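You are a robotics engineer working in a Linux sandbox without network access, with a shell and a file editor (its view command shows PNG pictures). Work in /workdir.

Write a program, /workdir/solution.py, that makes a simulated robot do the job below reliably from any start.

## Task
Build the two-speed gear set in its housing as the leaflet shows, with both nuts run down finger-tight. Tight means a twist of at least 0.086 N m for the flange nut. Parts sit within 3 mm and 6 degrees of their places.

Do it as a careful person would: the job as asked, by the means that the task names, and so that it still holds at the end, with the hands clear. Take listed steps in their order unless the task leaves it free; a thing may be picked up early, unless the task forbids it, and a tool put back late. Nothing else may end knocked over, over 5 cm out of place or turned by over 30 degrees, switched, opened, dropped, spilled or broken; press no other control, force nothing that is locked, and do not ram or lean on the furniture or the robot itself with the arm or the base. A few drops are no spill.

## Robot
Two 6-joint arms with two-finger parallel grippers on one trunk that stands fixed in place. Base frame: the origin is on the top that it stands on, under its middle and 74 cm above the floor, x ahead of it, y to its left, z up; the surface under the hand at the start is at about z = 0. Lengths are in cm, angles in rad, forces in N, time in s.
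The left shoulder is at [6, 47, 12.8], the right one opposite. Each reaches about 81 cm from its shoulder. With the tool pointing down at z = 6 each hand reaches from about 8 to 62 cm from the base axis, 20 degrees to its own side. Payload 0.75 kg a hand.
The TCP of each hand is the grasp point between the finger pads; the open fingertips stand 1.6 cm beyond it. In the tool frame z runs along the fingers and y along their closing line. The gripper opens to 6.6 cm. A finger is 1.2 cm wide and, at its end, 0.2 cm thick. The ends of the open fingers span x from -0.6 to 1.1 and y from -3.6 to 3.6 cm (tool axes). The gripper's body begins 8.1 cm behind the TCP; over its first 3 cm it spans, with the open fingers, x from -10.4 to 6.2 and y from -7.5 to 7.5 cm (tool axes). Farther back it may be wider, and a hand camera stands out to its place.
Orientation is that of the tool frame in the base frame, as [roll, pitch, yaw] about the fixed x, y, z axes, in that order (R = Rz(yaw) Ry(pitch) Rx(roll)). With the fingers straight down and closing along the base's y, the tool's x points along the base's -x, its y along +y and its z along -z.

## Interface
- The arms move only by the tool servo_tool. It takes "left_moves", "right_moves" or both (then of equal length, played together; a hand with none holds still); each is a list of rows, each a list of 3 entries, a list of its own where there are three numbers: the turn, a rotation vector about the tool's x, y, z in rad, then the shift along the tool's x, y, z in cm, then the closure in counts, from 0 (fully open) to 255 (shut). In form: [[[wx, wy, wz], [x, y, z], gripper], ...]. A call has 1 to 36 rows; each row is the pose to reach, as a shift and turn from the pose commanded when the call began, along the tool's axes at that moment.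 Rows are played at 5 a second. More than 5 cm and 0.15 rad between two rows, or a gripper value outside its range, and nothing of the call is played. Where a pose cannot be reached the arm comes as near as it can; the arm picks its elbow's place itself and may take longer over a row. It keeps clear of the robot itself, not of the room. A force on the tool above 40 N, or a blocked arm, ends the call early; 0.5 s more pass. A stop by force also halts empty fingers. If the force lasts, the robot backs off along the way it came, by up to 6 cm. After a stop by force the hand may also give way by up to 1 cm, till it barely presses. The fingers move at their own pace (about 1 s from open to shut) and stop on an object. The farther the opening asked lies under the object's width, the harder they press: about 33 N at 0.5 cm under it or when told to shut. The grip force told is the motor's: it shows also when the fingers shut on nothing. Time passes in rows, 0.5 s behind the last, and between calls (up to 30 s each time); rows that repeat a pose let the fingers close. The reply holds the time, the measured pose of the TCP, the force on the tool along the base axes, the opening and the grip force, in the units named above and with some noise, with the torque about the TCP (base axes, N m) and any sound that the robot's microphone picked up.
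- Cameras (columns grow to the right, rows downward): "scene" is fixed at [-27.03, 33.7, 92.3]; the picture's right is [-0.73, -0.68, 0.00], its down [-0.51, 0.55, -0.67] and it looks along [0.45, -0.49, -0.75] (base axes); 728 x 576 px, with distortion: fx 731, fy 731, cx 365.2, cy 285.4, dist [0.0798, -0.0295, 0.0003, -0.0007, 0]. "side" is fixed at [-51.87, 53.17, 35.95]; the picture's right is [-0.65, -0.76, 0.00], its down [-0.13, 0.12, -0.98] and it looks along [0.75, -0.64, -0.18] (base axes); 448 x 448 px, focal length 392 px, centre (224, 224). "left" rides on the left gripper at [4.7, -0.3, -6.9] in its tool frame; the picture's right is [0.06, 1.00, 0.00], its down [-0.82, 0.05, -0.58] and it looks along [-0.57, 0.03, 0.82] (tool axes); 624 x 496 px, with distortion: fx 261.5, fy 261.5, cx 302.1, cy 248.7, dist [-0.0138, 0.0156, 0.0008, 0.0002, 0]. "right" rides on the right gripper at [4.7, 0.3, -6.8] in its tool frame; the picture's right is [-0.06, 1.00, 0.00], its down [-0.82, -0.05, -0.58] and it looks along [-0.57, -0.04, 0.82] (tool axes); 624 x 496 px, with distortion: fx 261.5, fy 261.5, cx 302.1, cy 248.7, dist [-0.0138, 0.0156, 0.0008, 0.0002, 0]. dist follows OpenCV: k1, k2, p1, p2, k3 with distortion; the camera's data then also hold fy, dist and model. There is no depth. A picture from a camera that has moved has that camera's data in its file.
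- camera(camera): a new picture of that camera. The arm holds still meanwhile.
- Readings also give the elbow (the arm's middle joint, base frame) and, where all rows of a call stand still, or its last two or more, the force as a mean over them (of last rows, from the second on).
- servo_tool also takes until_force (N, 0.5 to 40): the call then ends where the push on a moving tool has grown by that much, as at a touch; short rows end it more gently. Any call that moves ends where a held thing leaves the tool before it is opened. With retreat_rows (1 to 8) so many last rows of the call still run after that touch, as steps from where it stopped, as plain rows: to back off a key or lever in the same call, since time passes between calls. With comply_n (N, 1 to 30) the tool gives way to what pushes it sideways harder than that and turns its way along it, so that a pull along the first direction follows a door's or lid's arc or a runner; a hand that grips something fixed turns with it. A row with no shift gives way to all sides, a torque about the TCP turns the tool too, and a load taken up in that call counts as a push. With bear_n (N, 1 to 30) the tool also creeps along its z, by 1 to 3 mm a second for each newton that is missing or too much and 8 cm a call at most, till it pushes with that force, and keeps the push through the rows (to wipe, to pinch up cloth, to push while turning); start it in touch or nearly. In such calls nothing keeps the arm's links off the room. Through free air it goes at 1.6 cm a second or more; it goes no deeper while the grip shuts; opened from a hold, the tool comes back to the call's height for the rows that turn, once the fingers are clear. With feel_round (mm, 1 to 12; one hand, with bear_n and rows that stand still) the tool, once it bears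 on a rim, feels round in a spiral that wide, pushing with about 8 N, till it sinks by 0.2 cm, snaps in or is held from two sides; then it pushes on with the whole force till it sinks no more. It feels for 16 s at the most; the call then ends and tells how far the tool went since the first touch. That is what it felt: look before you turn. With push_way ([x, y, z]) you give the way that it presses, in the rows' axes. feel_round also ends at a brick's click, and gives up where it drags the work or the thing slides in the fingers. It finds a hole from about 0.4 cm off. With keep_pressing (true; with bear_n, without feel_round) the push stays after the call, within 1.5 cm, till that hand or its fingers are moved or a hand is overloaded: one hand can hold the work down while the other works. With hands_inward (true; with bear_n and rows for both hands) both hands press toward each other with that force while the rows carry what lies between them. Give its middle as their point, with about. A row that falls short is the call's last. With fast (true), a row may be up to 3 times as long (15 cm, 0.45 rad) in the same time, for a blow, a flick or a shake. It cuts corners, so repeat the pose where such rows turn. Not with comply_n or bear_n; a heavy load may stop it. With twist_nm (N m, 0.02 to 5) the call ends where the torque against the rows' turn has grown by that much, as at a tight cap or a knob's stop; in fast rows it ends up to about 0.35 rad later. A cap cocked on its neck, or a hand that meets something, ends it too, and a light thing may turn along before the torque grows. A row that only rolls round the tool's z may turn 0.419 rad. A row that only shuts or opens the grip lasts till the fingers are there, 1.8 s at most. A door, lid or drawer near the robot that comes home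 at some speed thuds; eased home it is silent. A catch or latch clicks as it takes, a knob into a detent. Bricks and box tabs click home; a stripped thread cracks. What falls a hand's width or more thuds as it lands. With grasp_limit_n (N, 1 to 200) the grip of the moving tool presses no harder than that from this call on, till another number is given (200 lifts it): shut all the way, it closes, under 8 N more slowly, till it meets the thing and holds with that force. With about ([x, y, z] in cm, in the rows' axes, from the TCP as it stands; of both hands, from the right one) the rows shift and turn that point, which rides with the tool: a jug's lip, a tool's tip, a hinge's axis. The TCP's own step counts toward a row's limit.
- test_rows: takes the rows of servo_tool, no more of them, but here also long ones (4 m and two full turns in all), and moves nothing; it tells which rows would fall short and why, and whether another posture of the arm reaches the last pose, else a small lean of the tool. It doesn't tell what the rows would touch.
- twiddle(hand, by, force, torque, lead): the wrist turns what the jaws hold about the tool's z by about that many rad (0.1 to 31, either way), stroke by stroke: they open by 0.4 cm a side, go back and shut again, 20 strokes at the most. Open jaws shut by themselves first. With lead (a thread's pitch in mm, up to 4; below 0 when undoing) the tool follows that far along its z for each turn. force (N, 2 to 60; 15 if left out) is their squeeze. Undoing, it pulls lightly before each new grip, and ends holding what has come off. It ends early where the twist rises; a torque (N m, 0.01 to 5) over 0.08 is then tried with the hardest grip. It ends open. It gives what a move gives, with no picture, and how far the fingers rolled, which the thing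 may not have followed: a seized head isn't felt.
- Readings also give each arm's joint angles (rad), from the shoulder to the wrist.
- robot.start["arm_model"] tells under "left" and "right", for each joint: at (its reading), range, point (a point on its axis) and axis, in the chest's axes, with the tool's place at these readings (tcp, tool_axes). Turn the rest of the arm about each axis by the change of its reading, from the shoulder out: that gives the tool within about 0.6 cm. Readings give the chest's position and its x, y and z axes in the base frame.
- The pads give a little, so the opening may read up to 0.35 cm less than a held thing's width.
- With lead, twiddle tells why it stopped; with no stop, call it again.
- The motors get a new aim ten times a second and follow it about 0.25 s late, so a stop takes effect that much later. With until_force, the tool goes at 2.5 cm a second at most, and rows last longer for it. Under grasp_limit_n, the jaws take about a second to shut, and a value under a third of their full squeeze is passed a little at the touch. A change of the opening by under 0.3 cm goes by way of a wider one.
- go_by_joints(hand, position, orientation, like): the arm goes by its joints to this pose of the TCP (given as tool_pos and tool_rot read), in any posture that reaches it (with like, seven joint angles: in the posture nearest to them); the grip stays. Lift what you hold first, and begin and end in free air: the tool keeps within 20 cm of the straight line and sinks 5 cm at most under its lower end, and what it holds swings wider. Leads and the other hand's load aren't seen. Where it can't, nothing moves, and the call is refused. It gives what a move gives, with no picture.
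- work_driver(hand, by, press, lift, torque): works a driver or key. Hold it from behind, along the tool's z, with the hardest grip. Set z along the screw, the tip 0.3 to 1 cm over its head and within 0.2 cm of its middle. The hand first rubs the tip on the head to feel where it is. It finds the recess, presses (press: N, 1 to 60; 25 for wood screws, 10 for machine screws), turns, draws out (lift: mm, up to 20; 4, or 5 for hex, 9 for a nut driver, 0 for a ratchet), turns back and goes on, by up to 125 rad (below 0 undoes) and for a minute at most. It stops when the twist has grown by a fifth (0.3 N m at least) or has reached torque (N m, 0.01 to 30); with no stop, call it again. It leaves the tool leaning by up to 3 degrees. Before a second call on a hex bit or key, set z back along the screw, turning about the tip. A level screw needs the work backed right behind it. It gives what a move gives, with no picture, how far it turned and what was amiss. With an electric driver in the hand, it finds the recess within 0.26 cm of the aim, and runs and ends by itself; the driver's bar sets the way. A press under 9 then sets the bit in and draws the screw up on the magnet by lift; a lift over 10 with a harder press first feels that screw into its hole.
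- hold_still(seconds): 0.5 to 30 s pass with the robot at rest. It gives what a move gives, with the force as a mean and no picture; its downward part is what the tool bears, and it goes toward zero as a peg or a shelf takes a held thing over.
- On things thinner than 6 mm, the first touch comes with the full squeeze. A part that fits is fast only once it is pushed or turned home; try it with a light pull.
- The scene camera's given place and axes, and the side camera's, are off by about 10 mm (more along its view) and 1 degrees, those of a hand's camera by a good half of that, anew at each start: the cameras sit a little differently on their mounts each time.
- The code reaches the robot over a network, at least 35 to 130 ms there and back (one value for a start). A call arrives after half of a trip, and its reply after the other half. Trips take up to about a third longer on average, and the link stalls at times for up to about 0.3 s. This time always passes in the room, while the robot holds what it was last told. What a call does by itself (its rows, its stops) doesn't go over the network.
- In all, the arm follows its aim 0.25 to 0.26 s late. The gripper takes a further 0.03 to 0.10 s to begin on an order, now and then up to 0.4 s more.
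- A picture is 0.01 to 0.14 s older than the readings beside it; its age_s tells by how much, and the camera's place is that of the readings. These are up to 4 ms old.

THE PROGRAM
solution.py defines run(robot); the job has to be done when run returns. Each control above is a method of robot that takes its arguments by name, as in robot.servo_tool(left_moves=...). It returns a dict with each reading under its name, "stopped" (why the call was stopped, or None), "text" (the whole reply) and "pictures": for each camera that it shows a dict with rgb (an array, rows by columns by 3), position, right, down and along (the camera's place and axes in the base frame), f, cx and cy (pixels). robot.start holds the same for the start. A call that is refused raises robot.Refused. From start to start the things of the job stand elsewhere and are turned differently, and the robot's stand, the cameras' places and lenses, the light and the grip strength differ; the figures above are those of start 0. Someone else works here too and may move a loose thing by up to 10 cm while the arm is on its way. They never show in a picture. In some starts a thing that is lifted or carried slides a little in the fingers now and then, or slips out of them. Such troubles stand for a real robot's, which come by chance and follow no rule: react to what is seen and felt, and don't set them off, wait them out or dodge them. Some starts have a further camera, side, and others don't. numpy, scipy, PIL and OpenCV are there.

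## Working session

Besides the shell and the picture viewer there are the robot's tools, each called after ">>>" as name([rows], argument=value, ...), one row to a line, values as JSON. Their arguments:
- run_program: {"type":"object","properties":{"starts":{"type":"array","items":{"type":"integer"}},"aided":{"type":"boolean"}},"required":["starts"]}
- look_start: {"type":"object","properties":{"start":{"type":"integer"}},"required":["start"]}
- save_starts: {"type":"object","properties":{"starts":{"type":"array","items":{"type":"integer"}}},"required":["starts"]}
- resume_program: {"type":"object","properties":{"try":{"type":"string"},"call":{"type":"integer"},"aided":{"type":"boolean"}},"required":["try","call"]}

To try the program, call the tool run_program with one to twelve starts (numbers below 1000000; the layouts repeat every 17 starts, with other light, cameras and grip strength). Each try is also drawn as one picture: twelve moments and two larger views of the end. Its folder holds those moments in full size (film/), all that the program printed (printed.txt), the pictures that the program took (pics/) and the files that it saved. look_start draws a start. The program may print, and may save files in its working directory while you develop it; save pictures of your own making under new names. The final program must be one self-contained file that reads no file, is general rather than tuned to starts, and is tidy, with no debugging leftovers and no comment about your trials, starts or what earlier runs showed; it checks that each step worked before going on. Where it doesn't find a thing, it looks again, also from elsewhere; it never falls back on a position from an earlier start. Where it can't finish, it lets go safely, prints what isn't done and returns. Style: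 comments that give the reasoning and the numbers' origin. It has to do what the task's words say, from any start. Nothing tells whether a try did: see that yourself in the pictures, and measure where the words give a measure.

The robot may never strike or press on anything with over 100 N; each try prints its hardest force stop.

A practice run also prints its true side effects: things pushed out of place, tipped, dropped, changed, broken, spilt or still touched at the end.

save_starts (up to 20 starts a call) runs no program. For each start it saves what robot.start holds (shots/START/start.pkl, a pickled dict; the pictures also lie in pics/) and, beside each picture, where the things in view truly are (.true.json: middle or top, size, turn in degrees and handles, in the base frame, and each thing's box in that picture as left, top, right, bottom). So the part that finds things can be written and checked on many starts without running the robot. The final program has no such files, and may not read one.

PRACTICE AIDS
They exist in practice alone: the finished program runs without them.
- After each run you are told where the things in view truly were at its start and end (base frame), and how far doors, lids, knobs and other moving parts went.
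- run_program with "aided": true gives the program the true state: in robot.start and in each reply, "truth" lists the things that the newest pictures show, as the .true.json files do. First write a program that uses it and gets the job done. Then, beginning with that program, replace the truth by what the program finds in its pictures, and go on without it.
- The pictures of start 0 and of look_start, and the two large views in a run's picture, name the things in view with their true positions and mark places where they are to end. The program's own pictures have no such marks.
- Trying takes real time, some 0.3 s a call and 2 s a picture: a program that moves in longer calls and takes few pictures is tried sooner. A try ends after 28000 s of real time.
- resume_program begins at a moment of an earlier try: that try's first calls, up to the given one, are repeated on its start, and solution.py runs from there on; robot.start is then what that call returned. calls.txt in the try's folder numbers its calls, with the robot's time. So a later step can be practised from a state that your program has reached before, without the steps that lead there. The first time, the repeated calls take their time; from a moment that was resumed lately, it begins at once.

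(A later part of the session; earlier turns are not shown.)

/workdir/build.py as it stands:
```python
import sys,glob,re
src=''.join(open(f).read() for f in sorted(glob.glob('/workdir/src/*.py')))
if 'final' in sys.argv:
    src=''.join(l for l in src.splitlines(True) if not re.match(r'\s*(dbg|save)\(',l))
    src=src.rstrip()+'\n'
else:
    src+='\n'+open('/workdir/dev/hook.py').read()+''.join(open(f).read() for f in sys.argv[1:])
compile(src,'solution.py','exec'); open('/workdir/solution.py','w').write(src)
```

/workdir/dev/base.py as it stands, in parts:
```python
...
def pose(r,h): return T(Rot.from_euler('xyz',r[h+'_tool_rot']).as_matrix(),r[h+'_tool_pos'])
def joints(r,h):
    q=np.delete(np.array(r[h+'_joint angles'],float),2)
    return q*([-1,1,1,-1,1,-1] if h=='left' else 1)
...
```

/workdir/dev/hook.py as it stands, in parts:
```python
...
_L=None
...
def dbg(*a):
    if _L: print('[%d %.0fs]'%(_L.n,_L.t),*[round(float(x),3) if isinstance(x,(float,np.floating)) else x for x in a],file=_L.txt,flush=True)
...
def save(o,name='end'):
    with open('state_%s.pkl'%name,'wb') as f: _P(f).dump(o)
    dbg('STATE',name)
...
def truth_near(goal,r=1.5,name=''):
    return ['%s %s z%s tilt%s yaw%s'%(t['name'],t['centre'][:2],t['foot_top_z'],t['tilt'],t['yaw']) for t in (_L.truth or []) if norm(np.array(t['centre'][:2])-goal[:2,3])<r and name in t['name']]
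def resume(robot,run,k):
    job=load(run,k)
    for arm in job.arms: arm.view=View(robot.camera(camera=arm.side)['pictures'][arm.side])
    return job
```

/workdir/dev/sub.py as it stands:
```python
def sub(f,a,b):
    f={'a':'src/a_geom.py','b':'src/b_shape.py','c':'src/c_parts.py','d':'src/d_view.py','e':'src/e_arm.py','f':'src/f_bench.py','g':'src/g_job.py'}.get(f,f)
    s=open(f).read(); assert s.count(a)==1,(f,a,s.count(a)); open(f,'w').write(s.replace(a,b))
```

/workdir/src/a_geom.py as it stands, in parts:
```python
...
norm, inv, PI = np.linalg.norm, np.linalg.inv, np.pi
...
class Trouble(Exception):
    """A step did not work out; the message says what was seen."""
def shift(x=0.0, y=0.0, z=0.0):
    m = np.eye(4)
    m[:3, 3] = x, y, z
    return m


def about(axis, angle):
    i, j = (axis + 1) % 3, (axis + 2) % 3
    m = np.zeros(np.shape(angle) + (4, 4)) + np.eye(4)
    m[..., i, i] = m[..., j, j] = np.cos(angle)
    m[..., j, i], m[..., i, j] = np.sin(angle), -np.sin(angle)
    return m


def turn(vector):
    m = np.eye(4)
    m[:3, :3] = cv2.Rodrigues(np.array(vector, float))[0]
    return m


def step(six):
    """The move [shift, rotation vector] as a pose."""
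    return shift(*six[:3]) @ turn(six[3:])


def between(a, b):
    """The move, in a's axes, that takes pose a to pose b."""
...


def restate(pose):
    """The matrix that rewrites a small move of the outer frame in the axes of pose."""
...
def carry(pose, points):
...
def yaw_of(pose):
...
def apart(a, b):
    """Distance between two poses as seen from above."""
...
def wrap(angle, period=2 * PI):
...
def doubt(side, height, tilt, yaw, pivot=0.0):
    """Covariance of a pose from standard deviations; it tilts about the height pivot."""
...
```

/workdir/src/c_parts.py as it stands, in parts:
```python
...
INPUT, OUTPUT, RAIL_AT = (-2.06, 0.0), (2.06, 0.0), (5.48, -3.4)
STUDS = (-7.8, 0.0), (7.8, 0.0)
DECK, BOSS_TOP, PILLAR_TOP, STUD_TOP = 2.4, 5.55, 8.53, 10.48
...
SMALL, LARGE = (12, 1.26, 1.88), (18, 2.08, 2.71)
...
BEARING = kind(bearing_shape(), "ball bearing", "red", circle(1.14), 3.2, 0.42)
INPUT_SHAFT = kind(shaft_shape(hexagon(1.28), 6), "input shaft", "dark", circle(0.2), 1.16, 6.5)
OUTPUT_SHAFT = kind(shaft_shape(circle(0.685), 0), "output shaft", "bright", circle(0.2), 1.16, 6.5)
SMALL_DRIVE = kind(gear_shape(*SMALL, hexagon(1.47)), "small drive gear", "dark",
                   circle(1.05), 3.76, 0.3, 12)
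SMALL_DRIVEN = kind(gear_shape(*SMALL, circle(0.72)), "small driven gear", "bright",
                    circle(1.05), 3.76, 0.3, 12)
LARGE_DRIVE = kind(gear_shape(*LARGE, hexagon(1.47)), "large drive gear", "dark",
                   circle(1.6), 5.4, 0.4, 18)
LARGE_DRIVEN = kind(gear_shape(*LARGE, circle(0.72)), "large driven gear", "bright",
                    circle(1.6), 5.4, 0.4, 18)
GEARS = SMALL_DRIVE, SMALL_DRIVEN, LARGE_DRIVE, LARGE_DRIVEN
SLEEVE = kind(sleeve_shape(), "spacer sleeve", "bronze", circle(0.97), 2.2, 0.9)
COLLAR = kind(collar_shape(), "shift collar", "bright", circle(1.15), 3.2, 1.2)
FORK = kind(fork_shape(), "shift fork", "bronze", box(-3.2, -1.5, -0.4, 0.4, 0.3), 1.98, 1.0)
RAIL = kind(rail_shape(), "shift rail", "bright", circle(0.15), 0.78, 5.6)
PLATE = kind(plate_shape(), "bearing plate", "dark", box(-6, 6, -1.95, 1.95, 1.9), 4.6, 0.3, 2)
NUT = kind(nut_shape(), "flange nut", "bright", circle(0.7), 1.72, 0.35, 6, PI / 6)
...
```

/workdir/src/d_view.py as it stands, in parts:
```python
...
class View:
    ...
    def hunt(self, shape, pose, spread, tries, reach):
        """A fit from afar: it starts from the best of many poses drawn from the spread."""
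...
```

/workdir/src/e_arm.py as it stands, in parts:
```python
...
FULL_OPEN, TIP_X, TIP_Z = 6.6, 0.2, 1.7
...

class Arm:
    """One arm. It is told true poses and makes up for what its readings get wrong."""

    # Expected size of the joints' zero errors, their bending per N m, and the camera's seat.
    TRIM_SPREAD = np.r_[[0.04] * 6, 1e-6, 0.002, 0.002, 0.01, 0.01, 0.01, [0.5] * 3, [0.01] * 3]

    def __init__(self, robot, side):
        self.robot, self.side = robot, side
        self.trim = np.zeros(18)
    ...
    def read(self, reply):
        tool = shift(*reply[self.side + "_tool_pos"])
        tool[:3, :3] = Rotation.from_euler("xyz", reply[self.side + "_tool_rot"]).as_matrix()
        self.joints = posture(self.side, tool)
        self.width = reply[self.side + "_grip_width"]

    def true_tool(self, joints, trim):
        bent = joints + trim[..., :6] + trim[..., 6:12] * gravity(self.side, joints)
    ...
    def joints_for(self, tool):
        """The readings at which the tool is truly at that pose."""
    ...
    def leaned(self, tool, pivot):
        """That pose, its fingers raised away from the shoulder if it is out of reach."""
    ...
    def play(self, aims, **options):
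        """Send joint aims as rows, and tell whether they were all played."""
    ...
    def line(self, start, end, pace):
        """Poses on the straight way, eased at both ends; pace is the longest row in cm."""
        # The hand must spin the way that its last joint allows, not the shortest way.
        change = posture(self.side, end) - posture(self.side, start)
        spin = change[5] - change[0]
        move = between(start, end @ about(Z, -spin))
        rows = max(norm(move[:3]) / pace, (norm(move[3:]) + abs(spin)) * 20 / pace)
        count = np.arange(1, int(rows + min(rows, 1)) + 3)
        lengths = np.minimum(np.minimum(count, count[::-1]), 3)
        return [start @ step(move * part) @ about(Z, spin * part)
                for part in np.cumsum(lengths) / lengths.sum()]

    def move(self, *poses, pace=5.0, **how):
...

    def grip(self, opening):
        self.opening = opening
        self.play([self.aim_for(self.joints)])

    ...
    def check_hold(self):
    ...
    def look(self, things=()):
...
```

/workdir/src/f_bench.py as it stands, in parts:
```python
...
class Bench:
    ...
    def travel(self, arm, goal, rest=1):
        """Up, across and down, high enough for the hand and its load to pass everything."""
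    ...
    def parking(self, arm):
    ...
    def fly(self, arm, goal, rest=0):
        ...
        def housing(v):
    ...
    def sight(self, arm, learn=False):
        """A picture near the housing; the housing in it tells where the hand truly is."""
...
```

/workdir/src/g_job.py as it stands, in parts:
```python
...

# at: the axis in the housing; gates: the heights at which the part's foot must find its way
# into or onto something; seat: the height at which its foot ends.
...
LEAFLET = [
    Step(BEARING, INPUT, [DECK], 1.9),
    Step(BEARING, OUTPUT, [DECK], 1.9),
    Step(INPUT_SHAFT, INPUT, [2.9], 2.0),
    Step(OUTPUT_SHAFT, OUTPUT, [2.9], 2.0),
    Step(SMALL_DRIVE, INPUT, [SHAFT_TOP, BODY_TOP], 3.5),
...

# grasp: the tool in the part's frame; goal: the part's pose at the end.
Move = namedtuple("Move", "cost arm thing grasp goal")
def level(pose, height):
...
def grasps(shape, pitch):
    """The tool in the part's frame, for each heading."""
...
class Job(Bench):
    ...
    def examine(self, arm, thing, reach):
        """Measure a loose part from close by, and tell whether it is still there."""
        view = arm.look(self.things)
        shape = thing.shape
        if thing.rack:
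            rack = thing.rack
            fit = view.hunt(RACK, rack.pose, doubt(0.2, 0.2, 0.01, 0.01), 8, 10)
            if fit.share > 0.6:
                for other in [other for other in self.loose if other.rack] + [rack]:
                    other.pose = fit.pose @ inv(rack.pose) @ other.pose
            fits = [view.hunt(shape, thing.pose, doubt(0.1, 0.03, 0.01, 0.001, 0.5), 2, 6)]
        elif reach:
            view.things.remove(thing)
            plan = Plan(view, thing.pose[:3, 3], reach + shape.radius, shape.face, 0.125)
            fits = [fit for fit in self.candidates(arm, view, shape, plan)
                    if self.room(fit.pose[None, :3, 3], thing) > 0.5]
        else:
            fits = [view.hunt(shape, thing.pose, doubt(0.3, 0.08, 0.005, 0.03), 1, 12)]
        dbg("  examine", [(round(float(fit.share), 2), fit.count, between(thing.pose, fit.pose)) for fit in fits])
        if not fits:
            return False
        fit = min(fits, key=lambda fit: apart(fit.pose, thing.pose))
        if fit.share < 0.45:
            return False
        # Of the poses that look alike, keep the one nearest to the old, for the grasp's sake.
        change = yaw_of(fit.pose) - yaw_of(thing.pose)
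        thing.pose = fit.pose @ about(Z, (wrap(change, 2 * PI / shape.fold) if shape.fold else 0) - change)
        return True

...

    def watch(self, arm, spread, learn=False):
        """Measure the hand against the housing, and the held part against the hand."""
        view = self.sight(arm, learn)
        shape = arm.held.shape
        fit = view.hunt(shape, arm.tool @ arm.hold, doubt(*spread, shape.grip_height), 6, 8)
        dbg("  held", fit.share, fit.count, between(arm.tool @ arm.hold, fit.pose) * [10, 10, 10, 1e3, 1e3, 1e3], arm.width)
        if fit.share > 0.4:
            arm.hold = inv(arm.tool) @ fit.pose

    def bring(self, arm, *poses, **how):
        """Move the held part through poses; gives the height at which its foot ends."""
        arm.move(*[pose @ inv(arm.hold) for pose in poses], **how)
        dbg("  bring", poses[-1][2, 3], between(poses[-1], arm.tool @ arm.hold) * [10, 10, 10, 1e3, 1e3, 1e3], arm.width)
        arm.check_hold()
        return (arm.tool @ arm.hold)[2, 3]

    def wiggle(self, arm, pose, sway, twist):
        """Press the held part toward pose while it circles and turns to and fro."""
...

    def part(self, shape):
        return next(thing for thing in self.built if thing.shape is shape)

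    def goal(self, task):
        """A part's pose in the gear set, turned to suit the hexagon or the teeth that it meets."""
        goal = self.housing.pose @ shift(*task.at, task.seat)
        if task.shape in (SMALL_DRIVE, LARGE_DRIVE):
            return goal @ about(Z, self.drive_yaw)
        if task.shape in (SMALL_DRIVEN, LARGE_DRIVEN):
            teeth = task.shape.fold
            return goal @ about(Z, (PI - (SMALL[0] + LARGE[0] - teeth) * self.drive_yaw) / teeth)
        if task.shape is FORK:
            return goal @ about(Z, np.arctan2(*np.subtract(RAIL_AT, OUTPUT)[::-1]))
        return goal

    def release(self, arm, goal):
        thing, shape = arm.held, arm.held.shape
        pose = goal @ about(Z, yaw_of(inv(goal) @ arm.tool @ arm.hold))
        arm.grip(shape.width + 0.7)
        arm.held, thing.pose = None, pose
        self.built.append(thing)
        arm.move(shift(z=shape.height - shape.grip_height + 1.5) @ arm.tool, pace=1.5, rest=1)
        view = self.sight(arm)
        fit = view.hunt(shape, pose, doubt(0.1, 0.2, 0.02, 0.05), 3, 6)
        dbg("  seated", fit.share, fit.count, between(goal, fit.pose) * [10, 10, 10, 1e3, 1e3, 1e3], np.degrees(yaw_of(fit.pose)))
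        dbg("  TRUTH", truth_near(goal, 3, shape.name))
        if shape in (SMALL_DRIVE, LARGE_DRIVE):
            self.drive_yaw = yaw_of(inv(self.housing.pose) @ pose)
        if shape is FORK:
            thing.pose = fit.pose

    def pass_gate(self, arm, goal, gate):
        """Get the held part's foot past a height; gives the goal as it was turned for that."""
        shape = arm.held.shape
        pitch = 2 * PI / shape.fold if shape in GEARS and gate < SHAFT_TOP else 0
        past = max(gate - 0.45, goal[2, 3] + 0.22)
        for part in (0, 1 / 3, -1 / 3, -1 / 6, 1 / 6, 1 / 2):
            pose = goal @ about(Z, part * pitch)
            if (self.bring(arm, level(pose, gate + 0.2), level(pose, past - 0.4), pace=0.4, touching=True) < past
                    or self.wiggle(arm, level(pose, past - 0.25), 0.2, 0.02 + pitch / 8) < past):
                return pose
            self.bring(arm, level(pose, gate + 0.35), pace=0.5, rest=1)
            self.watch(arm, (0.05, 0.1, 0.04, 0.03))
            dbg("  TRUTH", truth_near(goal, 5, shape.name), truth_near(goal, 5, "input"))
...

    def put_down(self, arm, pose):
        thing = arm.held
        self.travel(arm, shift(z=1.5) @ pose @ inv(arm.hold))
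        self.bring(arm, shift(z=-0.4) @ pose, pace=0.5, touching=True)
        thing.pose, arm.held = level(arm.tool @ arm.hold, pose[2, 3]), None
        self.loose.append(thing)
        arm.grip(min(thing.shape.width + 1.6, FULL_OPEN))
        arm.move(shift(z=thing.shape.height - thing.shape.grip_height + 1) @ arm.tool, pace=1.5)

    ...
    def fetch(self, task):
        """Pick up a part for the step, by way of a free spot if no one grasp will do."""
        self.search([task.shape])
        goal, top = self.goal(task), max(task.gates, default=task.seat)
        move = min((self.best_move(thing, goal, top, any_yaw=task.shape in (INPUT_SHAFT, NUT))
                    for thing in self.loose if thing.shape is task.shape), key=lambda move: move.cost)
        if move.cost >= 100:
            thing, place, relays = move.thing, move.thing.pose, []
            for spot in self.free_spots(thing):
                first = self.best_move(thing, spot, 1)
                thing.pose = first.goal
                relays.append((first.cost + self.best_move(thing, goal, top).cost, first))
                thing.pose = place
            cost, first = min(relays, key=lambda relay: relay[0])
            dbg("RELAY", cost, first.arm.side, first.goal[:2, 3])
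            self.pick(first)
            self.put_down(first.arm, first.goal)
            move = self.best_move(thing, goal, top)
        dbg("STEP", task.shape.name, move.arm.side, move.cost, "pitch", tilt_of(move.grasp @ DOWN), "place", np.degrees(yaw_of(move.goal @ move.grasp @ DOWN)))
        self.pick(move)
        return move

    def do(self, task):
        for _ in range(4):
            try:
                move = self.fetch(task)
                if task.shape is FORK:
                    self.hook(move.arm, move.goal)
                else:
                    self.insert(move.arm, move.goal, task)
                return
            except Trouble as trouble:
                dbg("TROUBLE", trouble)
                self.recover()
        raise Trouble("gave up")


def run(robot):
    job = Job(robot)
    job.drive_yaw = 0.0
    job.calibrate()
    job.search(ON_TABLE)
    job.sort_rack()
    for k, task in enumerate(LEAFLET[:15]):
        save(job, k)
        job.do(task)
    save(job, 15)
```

View /workdir/v/a.png

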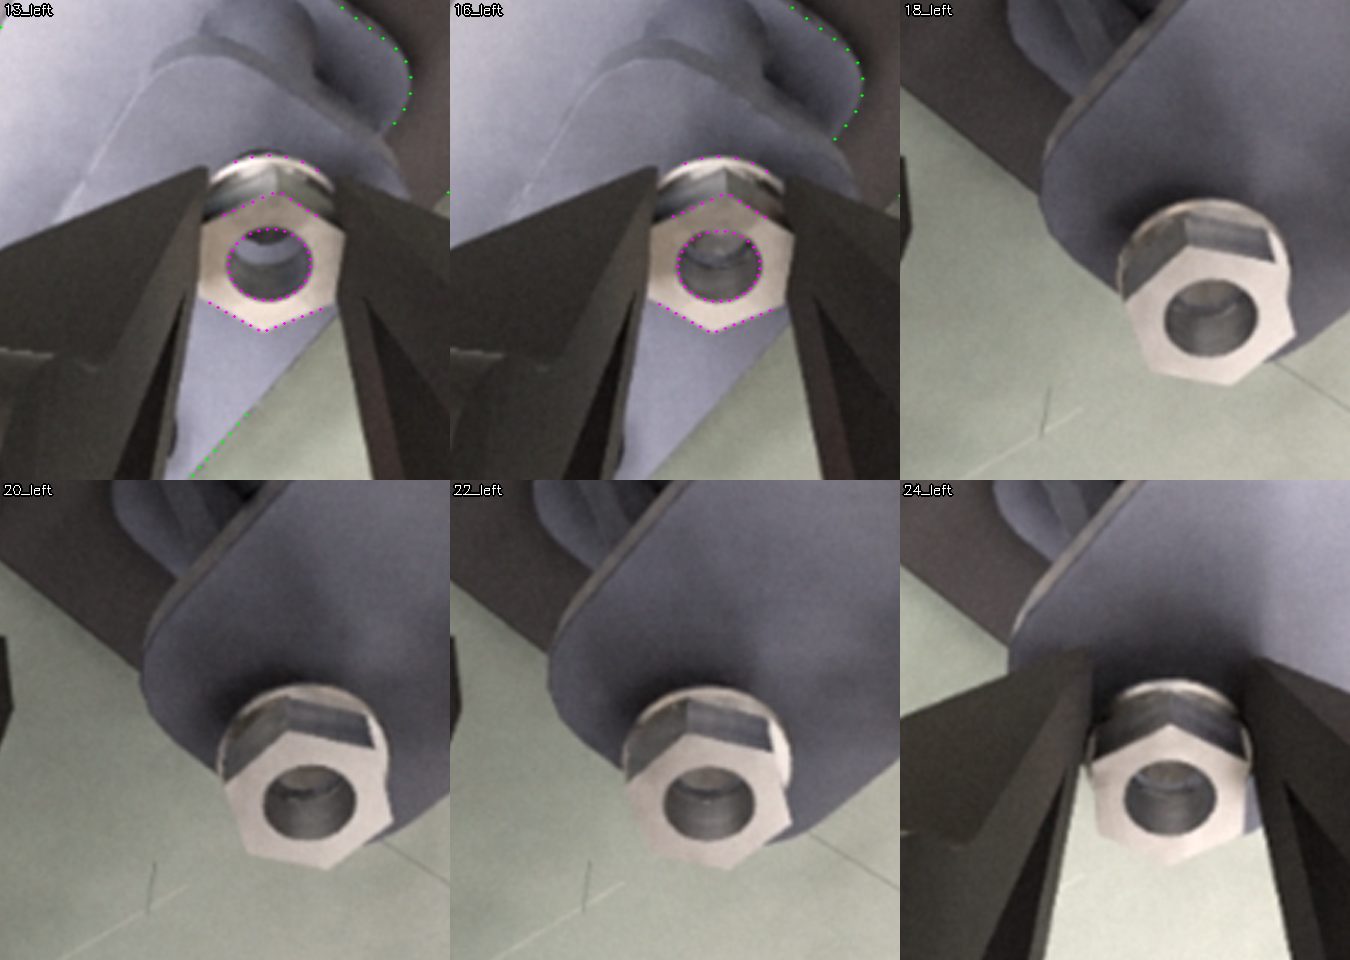

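```bash
cd /workdir && cat > x.py <<'E'
def dev_run(robot):
    job=resume(robot,'022_start15','hover')
    arm=job.arms[0]; goal=job.goal(LEAFLET[15])
    def wound(pose,grasp): return pose@about(Z,arm.joints_for(pose@grasp)[5]+2.62)
    last={}
    rd=Arm.read
    def read(s,r): rd(s,r); last.update(r)
    Arm.read=read
    def roll(angle,pace,**k):
        n=int(abs(angle)/pace)+3; c=np.arange(1,n+1); l=np.minimum(np.minimum(c,c[::-1]),3); a0=arm.aim.copy()
        ok=arm.play([a0+np.eye(6)[5]*angle*p for p in np.cumsum(l)/l.sum()],**k)
        dbg('roll',ok,'lag',a0[5]+angle-arm.joints[5],'q',arm.joints[5],'M',last['left_wrist_torque'][2],'F',last['left_force'],arm.width,last['left_grip_force'],truth_near(goal,3,'nut'))
        return ok
    g=wound(goal,inv(arm.hold))
    job.bring(arm,level(g,STUD_TOP+.35),rest=1); job.watch(arm,(.03,.03,.01,.01))
    job.bring(arm,level(g,STUD_TOP-.35),pace=.4,touching=True)
    nut=arm.held; arm.held=None
    grasp=grasps(NUT,0)[0]; z=STUD_TOP-.05
    for k in range(10):
        ok=roll(5*PI/3,.3 if z>9.75 else .1,twist_nm=.15); z-=.125
        if not ok: break
        arm.grip(2.7)
        p=wound(level(goal,z),grasp)
        arm.move(p@grasp,pace=8,rest=1)
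        v=job.sight(arm); f=v.hunt(NUT,p,doubt(.03,.2,.005,.1),3,6)
        dbg('nut',f.share,f.pose[2,3],z,between(p,f.pose)*[10,10,10,1e3,1e3,1e3],'hand',between(p@grasp,arm.tool)*[10,10,10,1e3,1e3,1e3])
        arm.grip(0)
    for k in range(14): roll(.02 if k<8 else .05,.02)
    arm.look()
E
python build.py x.py
```

```text
(no output)
```

>>> resume_program(try="022_start15", call=338, aided=true)

```text
start 15: the program ran to its end; ended at 674 s after 70 calls; force stops 0; side effects: gs nut is still touched; picture: runs/023_start15/film.png
truly, at the start (base frame, cm): ball bearing middle [26.3, 17.7, 0.5], turned -66.0 degrees; ball bearing middle [25.7, 41.5, 0.5], turned 41.0 degrees; ball bearing middle [49.3, 14.7, 0.5], turned -120.0 degrees; ball bearing middle [21.4, 31.6, 0.5], turned -40.0 degrees; input shaft middle [41.0, 27.5, 5.0], turned -25.0 degrees; output shaft middle [41.0, 22.5, 5.0], turned -12.0 degrees; small drive gear middle [28.7, 31.0, 0.7], turned 87.0 degrees; large driven gear middle [12.4, -18.8, 0.7], turned 32.0 degrees; large drive gear middle [21.6, -20.2, 0.7], turned 57.0 degrees; small driven gear middle [6.3, 14.3, 0.7], turned 126.0 degrees; spacer sleeve middle [15.1, -5.5, 1.0], turned -38.0 degrees; grooved shift collar middle [47.9, -4.2, 1.0], turned -163.0 degrees; shift fork middle [24.0, -30.2, 1.2], turned -77.0 degrees; shift rail middle [41.0, 17.5, 3.8], turned 92.0 degrees; bearing plate middle [41.8, -19.4, 0.5], turned 10.0 degrees; flange nut middle [50.4, 21.8, 0.5], turned 91.0 degrees
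truly, at the end (base frame, cm): ball bearing middle [31.0, -2.1, 9.5], turned -81.0 degrees; ball bearing middle [31.0, 2.1, 2.4], turned 144.0 degrees; ball bearing middle [31.0, 2.1, 9.5], turned -120.0 degrees; input shaft middle [31.0, 2.0, 6.1], turned -12.0 degrees; output shaft middle [31.0, -2.0, 6.1], turned -73.0 degrees; small drive gear middle [31.0, 2.0, 4.2], turned 51.0 degrees; large driven gear middle [31.0, -2.0, 4.2], turned 87.0 degrees; large drive gear middle [31.0, 2.0, 7.6], turned 50.0 degrees; shift fork middle [29.2, -3.8, 6.7], turned -134.0 degrees; shift rail middle [27.6, -5.5, 6.8], turned 92.0 degrees; bearing plate middle [29.8, 0.0, 9.0], turned -90.0 degrees; flange nut middle [31.0, 7.8, 10.0], turned -142.0 degrees; flange nut middle [20.2, -1.0, 0.5], turned 118.0 degrees; leaflet middle [63.8, 4.1, 13.3], turned -92.0 degrees; small dowel box middle [63.5, -53.1, 2.4], turned -88.0 degrees; small dowel bin middle [65.3, -53.0, 3.8], turned -87.0 degrees
calls 70 sim 674.3 real 291 cpu 2
```

```bash
cd /workdir && W=300 ./lg 023
```

```text
[3 547s] bring 10.83 [0.8 -0.4 -1.0 -1.9 -1.0 -7.8] 1.61
[4 547s] sight 0.975 118 [0.1 0.5 0.1 -1.6 0.5 -0.5]
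[4 547s] held 0.871 62 [-0.1 0.2 -0.3 0.9 0.3 0.2] 1.61
[5 549s] bring 10.13 [-0.0 0.6 4.6 5.8 1.0 2.5] 1.61
[7 555s] roll True lag 0.011 q 2.596 M 0.11 F [-1.5, 1.2, 5.5] 1.61 33.0 ['flange nut [31.0, 7.8] z[10.3, 11.3] tilt0 yaw-55.0']
[11 561s] sight 0.878 131 [0.0 0.3 -0.0 -0.8 1.2 -0.9]
[11 561s] nut 0.758 10.356 10.305 [-0.0 -0.2 0.5 -0.6 0.4 10.3] hand [-1.6 0.3 -0.6 0.8 -1.8 -3.3]
[14 568s] roll True lag 0.009 q 2.604 M 0.11 F [4.2, -6.8, -0.7] 1.61 33.0 ['flange nut [31.0, 7.8] z[10.2, 11.2] tilt0 yaw5.0']
[18 574s] sight 0.878 131 [-0.1 0.6 0.3 -1.8 0.8 -1.2]
[18 574s] nut 0.878 10.211 10.18 [0.0 -0.1 0.3 -0.5 0.5 -17.3] hand [-1.6 0.1 -0.7 -0.5 -4.0 0.1]
[21 581s] roll True lag 0.015 q 2.602 M 0.11 F [1.9, -1.1, 0.2] 1.61 33.2 ['flange nut [31.0, 7.8] z[10.0, 11.0] tilt0 yaw65.0']
[25 587s] sight 0.883 128 [0.1 0.5 0.4 -0.2 0.9 -0.1]
[25 587s] nut 0.889 10.08 10.055 [-0.1 -0.1 0.2 -0.9 0.4 2.2] hand [-0.9 -1.0 -1.1 5.3 -0.7 4.5]
[28 594s] roll True lag 0.008 q 2.612 M 0.13 F [3.7, -6.7, -0.8] 1.61 32.8 ['flange nut [31.0, 7.8] z[9.9, 10.9] tilt0 yaw125.0']
[32 600s] sight 0.864 125 [0.0 0.5 0.1 -0.5 0.8 -1.0]
[32 600s] nut 0.844 9.983 9.93 [-0.1 -0.2 0.5 -0.0 -0.3 8.3] hand [-1.3 -0.9 -0.5 -1.5 0.5 -8.2]
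[35 608s] roll True lag 0.009 q 2.605 M 0.11 F [-1.1, -0.1, 0.4] 1.61 33.5 ['flange nut [31.0, 7.8] z[9.8, 10.8] tilt0 yaw-175.0']
[39 614s] sight 0.887 124 [0.1 0.5 0.1 -0.8 0.8 0.1]
[39 614s] nut 0.833 9.842 9.805 [-0.0 -0.1 0.4 0.0 -0.2 3.5] hand [-0.9 -1.1 -0.6 3.0 1.1 -3.0]
[42 621s] roll True lag 0.009 q 2.606 M 0.12 F [3.5, -7.0, 0.0] 1.61 32.7 ['flange nut [31.0, 7.8] z[9.7, 10.7] tilt0 yaw-115.0']
[46 627s] sight 0.87 100 [-0.1 0.6 0.1 -0.6 0.0 -1.4]
[46 627s] nut 0.857 9.72 9.68 [-0.0 -0.1 0.4 0.3 0.8 20.0] hand [-2.3 0.0 2.4 -1.6 -5.7 0.3]
[49 642s] roll True lag 0.009 q 2.612 M 0.15 F [2.2, -3.3, -0.6] 1.61 32.9 ['flange nut [31.0, 7.8] z[9.5, 10.5] tilt0 yaw-55.0']
[53 648s] sight 0.881 101 [-0.1 0.6 0.2 -0.7 -0.1 -1.3]
[53 648s] nut 0.9 9.548 9.555 [0.2 -0.1 -0.1 -0.3 -0.1 -1.2] hand [-1.8 -1.2 -1.4 4.1 0.4 -3.9]
[55 653s] >> servo_tool ['stopped in row 16 (left hand): the torque grew by the amount asked; the commanded pose is now the measured one']
[55 653s] roll False lag 3.891 q -1.276 M -0.29 F [0.2, 0.1, 0.0] 1.61 33.0 ['flange nut [31.0, 7.8] z[9.5, 10.5] tilt0 yaw-133.0']
[56 655s] roll True lag 0.021 q -1.277 M 0.22 F [1.6, -2.9, 0.9] 1.61 33.0 ['flange nut [31.0, 7.8] z[9.5, 10.5] tilt0 yaw-133.0']
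[57 656s] roll True lag 0.031 q -1.267 M 0.38 F [-0.4, -0.9, 1.3] 1.61 32.6 ['flange nut [31.0, 7.8] z[9.5, 10.5] tilt0 yaw-133.0']
[58 658s] roll True lag 0.028 q -1.244 M 0.32 F [2.2, -4.1, 3.2] 1.61 32.8 ['flange nut [31.0, 7.8] z[9.5, 10.5] tilt0 yaw-134.0']
[59 659s] roll True lag 0.027 q -1.223 M 0.39 F [2.6, -4.9, 2.8] 1.61 32.8 ['flange nut [31.0, 7.8] z[9.5, 10.5] tilt0 yaw-135.0']
[60 660s] roll True lag 0.032 q -1.208 M 0.36 F [-1.5, 0.4, 0.1] 1.61 32.7 ['flange nut [31.0, 7.8] z[9.5, 10.5] tilt0 yaw-135.0']
[61 662s] roll True lag 0.03 q -1.186 M 0.39 F [-2.7, 2.6, 0.7] 1.61 33.2 ['flange nut [31.0, 7.8] z[9.5, 10.5] tilt0 yaw-136.0']
[62 663s] roll True lag 0.031 q -1.167 M 0.42 F [-1.7, 2.5, 0.0] 1.61 33.3 ['flange nut [31.0, 7.8] z[9.5, 10.5] tilt0 yaw-137.0']
[63 665s] roll True lag 0.032 q -1.148 M 0.45 F [2.4, -4.9, 3.7] 1.61 32.6 ['flange nut [31.0, 7.8] z[9.5, 10.5] tilt0 yaw-137.0']
[64 666s] roll True lag 0.03 q -1.096 M 0.47 F [-4.1, 5.2, -0.1] 1.63 33.4 ['flange nut [31.0, 7.8] z[9.5, 10.5] tilt0 yaw-139.0']
[65 668s] roll True lag 0.038 q -1.054 M 0.57 F [-1.6, 2.7, 1.2] 1.63 33.1 ['flange nut [31.0, 7.8] z[9.5, 10.5] tilt0 yaw-141.0']
[66 670s] roll True lag 0.037 q -1.003 M 0.53 F [1.1, -4.1, 1.0] 1.66 33.0 ['flange nut [31.0, 7.8] z[9.5, 10.5] tilt0 yaw-141.0']
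[67 671s] roll True lag 0.037 q -0.953 M 0.48 F [2.4, -5.5, 3.2] 1.68 33.2 ['flange nut [31.0, 7.8] z[9.5, 10.5] tilt0 yaw-142.0']
[68 673s] roll True lag 0.035 q -0.901 M 0.47 F [-3.8, 3.1, 0.0] 1.73 33.3 ['flange nut [31.0, 7.8] z[9.5, 10.5] tilt0 yaw-142.0']
[69 674s] roll True lag 0.032 q -0.848 M 0.49 F [-0.3, -2.2, 3.3] 1.75 33.1 ['flange nut [31.0, 7.8] z[9.5, 10.5] tilt0 yaw-142.0']
```

```bash
cd /workdir && python - <<'E'
exec(open('dev/sub.py').read())
sub('e','''        self.width = reply[self.side + "_grip_width"]
''','''        self.width = reply[self.side + "_grip_width"]
        self.twist = reply[self.side + "_wrist_torque"][2]
''')
sub('e','''    def grip(self, opening):''','''    def roll(self, angle, pace, **options):
        """Turn the last joint alone, pace rad to a row."""
        return self.play([self.aim + np.eye(6)[5] * angle * part for part in eased(abs(angle) / pace)],
                         **options)

    def grip(self, opening):''')
sub('e','''        count = np.arange(1, int(rows + min(rows, 1)) + 3)
        lengths = np.minimum(np.minimum(count, count[::-1]), 3)
        return [start @ step(move * part) @ about(Z, spin * part)
                for part in np.cumsum(lengths) / lengths.sum()]''','''        return [start @ step(move * part) @ about(Z, spin * part) for part in eased(rows)]''')
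sub('e','''class Arm:''','''def eased(rows):
    """The parts of a way that is so many full rows long, with short rows at both ends."""
    count = np.arange(1, int(rows + min(rows, 1)) + 3)
    lengths = np.minimum(np.minimum(count, count[::-1]), 3)
    return np.cumsum(lengths) / lengths.sum()


class Arm:''')
s=open('src/g_job.py').read()
a=s.index('# at: the axis'); b=s.index('# grasp: the tool')
s=s[:a]+'''# at: the axis in the housing; top: the height at which the part's foot first meets something;
# seat: the height at which its foot ends.
Step = namedtuple("Step", "shape at top seat")
SHAFT_TOP, PLATE_TOP = 10.2, 9.52
LEAFLET = [
    Step(BEARING, INPUT, DECK, 1.9),
    Step(BEARING, OUTPUT, DECK, 1.9),
    Step(INPUT_SHAFT, INPUT, 2.9, 2.0),
    Step(OUTPUT_SHAFT, OUTPUT, 2.9, 2.0),
    Step(SMALL_DRIVE, INPUT, SHAFT_TOP, 3.5),
    Step(LARGE_DRIVEN, OUTPUT, SHAFT_TOP, 3.5),
    Step(SLEEVE, INPUT, SHAFT_TOP, 4.9),
    Step(COLLAR, OUTPUT, SHAFT_TOP, 4.9),
    Step(FORK, RAIL_AT, BOSS_TOP, BOSS_TOP),
    Step(RAIL, RAIL_AT, BOSS_TOP + FORK.height, 3.4),
    Step(LARGE_DRIVE, INPUT, SHAFT_TOP, 6.9),
    Step(SMALL_DRIVEN, OUTPUT, SHAFT_TOP, 6.9),
    Step(PLATE, (0, 0), STUD_TOP, PILLAR_TOP),
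    Step(BEARING, INPUT, SHAFT_TOP, 9.0),
    Step(BEARING, OUTPUT, SHAFT_TOP, 9.0),
    Step(NUT, STUDS[0], STUD_TOP, PLATE_TOP),
    Step(NUT, STUDS[1], STUD_TOP, PLATE_TOP),
]
# A stroke on a nut is five of its six flats, as much as the wrist has; the lead is in cm a turn.
STROKE, LEAD = 5 * PI / 3, 0.15

'''+s[b:]
a=s.index('    def watch('); b=s.index('    def bring(')
s=s[:a]+'''    def watch(self, arm, learn=False):
        """Measure the hand against the housing, and the held part against the hand."""
        view = self.sight(arm, learn)
        shape = arm.held.shape
        # Between the pads a part can slide two ways, and swing about the closing line.
        slides = restate(shift(-TIP_X, 0, 0.4 - TIP_Z) @ arm.hold) * [1, 0, 1, 0, 0.3, 0]
        fits = []
        for size, tries, reach in (0.08, 6, 8), (0.4, 40, 24):
            spread = size ** 2 * slides @ slides.T + doubt(0.04, 0.02, 0.01, 0.5 * size, shape.grip_height)
            fits.append(view.hunt(shape, arm.tool @ arm.hold, spread, tries, reach))
            dbg("  held", fits[-1].share, fits[-1].count, between(arm.tool @ arm.hold, fits[-1].pose) * [10, 10, 10, 1e3, 1e3, 1e3], arm.width, truth_off(fits[-1].pose, shape))
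            if fits[0].share > 0.62:
                break
        fit = fits[-1] if fits[-1].share > fits[0].share + 0.08 else fits[0]
        if fit.share > 0.4:
            arm.hold = inv(arm.tool) @ fit.pose
        return (arm.tool @ arm.hold)[2, 3]

'''+s[b:]
a=s.index('    def goal('); b=s.index('    def put_down(')
s=s[:a]+'''    def goal(self, task):
        """A part's pose in the gear set, turned to suit the hexagon or the teeth that it meets."""
        goal = self.housing.pose @ shift(*task.at, task.seat)
        if task.shape in GEARS:
            keyed = [thing for thing in self.built if thing.shape.fold == 6][-1]
            yaw, teeth = yaw_of(inv(goal) @ keyed.pose), len(task.shape.headings)
            if task.at == OUTPUT:
                yaw = (PI - (SMALL[0] + LARGE[0] - teeth) * yaw) / teeth
            return goal @ about(Z, yaw)
        if task.shape is FORK:
            return goal @ about(Z, np.arctan2(*np.subtract(RAIL_AT, OUTPUT)[::-1]))
        if task.shape is RAIL:
            goal[:2, 3] = (goal[:2, 3] + self.built[-1].pose[:2, 3]) / 2
        return goal

    def release(self, arm, goal):
        thing, shape = arm.held, arm.held.shape
        pose = goal @ about(Z, yaw_of(inv(goal) @ arm.tool @ arm.hold))
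        arm.grip(shape.width + 0.8)
        arm.held, thing.pose, thing.rack = None, pose, None
        self.built.append(thing)
        arm.move(shift(z=shape.height - shape.grip_height + 1.5) @ arm.tool, pace=1.5, rest=1)
        view = self.sight(arm)
        fit = view.hunt(shape, pose, doubt(0.1, 0.2, 0.02, 0.3 if shape is INPUT_SHAFT else 0.05), 10, 6)
        dbg("  seated", fit.share, fit.count, between(goal, fit.pose) * [10, 10, 10, 1e3, 1e3, 1e3], truth_off(fit.pose, shape))
        dbg("  TRUTH", truth_near(goal, 3, shape.name))
        thing.pose = fit.pose if shape is FORK else goal @ about(Z, yaw_of(inv(goal) @ fit.pose))

    def hover(self, arm, pose):
        """Carry the held part to just over a pose, and measure it there."""
        above = shift(z=1.5) @ pose
        self.travel(arm, arm.leaned(above @ inv(arm.hold), above[:3, 3]))
        arm.check_hold()
        self.watch(arm, learn=True)
        self.bring(arm, shift(z=0.8) @ pose, shift(z=0.3) @ pose, pace=1.0, rest=1)
        self.watch(arm)

    def insert(self, arm, goal, task):
        """Lower the held part to its seat in short steps, working it past whatever holds it up."""
        pitch = 2 * PI / task.shape.fold if task.shape in GEARS else 0
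        turns = [goal @ about(Z, pitch * part) for part in (1 / 2, 1 / 6, -1 / 6, -1 / 3, 1 / 3)]
        self.hover(arm, level(goal, task.top))
        height, home = task.top + 0.3, task.seat + 0.17
        while height > home or (height := self.watch(arm)) > home:
            aim = max(height - 0.85, task.seat - 0.3)
            height = self.bring(arm, level(goal, aim), pace=0.4, touching=True)
            if height > max(aim + 0.27, home):
                stuck, aim = height, max(height - 0.5, task.seat - 0.3)
                height = self.wiggle(arm, level(goal, aim), 0.35 - 0.03 * len(turns), 0.02 + pitch / 8)
                if height > max(stuck - 0.25, home):
                    if not turns:
                        raise Trouble(f"the {task.shape.name} does not go in")
                    height = self.watch(arm) + 0.3
                    self.bring(arm, level(goal, height), level(turns[-1], height), pace=1.0)
                    goal = turns.pop()
        return goal

    def hook(self, arm, goal, task):
        """Lay the fork's blade on the rail's boss, and slide its prongs into the groove."""
        for lift in (-0.1, 0.05, -0.25, 0.2):
            self.hover(arm, goal @ shift(2.2))
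            self.bring(arm, goal @ shift(2.2, 0, lift), goal @ shift(-0.1, 0, lift), pace=0.3, touching=True)
            self.watch(arm)
            if apart(arm.tool @ arm.hold, goal) < 0.25:
                return goal
            self.bring(arm, goal @ shift(2.2, 0, lift), pace=0.5, touching=True)
        raise Trouble("the shift fork does not go into the groove")

    def screw(self, arm, goal, task):
        """Run the held nut down, stroke by stroke, till the wrist feels it tight on the plate."""
        def wound_up(pose):
            return pose @ about(Z, arm.joints_for(pose @ inv(arm.hold))[5] + STROKE / 2)

        pose = wound_up(level(goal, task.top))
        self.hover(arm, pose)
        self.bring(arm, shift(z=-0.35) @ pose, pace=0.4, touching=True)
        idle = []
        for _ in range(14):
            start, slow = arm.joints[5], pose[2, 3] < task.seat + 0.2
            if arm.roll(STROKE, 0.15 if slow else 0.35, twist_nm=0.13):
                idle.append(arm.twist)
            else:
                arm.roll(0.12, 0.03)
            twist = arm.twist - np.median(idle or 0)
            dbg("  stroke", arm.joints[5] - start, "twist", arm.twist, twist, arm.width, truth_near(goal, 3, "nut"))
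            arm.hold = inv(grasps(NUT, 0)[0])
            pose = (level(goal, pose[2, 3] - LEAD * (arm.joints[5] - start) / (2 * PI))
                    @ about(Z, yaw_of(inv(goal) @ arm.tool @ arm.hold)))
            if twist > 0.13 and pose[2, 3] < task.seat + 0.15:
                return goal
            arm.grip(NUT.width + 1)
            pose = pose @ about(Z, PI / 3 * round((arm.joints[5] + STROKE / 2) / (PI / 3) - 0.25))
            arm.move(pose @ inv(arm.hold), pace=8, rest=1)
            thing, arm.held = arm.held, None
            fit = self.sight(arm).hunt(NUT, pose, doubt(0.05, 0.2, 0.02, 0.1), 3, 6)
            dbg("  nut", fit.share, fit.pose[2, 3], between(pose, fit.pose) * [10, 10, 10, 1e3, 1e3, 1e3])
            arm.held, pose = thing, level(pose, fit.pose[2, 3])
            arm.grip(0)
            arm.check_hold()
        raise Trouble("the flange nut does not come tight")

'''+s[b:]
s=s.replace("max(task.gates, default=task.seat)","task.top").replace('''                if task.shape is FORK:
                    self.hook(move.arm, move.goal)
                else:
                    self.insert(move.arm, move.goal, task)
''','''                fit_in = {FORK: self.hook, NUT: self.screw}.get(task.shape, self.insert)
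                self.release(move.arm, fit_in(move.arm, move.goal, task))
''').replace("    job.drive_yaw = 0.0\n","").replace("LEAFLET[:15]","LEAFLET").replace("save(job, 15)","save(job, 17)\n    for arm in job.arms:\n        job.fly(arm, job.parking(arm))")
s=s.replace("fits = [view.hunt(shape, thing.pose, doubt(0.1, 0.03, 0.01, 0.001, 0.5), 2, 6)]","fits = [view.hunt(shape, thing.pose, doubt(0.1, 0.03, 0.01, 0.3, 0.5), 10, 6)]")
s=s.replace('''    def part(self, shape):
        return next(thing for thing in self.built if thing.shape is shape)

''','')
s=s.replace('''                dbg("TROUBLE", trouble)
''','''                dbg("TROUBLE", trouble, truth_near(np.eye(4), 200, task.shape.name))
''')
open('src/g_job.py','w').write(s)
E
cat >> dev/hook.py <<'E'
def truth_off(pose,shape):
    c=carry(pose,{'shift fork':[-2.3,0,1.2],'bearing plate':[0,-1.15,.5]}.get(shape.name,[0,0,{'shaft':8.2,' rail':6.8}.get(shape.name[-5:],round(shape.height+.01,1))/2]))
    T=[t for t in (_L.truth or []) if shape.name in t['name']]
    if not T: return ''
    t=min(T,key=lambda t:norm(c-t['centre']))
    return 'ERR %s tilt%s yaw%.0f'%(np.round((c-t['centre'])*10,1),t['tilt'],wrap(np.degrees(yaw_of(pose))-t['yaw'],360/shape.fold) if shape.fold else 0)
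E
python build.py; grep -n "def pick" -A32 src/g_job.py | head -5
```

```text
129:    def pick(self, move):
130-        arm, thing, shape = move.arm, move.thing, move.thing.shape
131-        planned = thing.pose
132-        arm.opening = FULL_OPEN
133-        above = shift(z=4 + 0.5 * shape.radius) @ planned @ move.grasp @ shift(-1)
```

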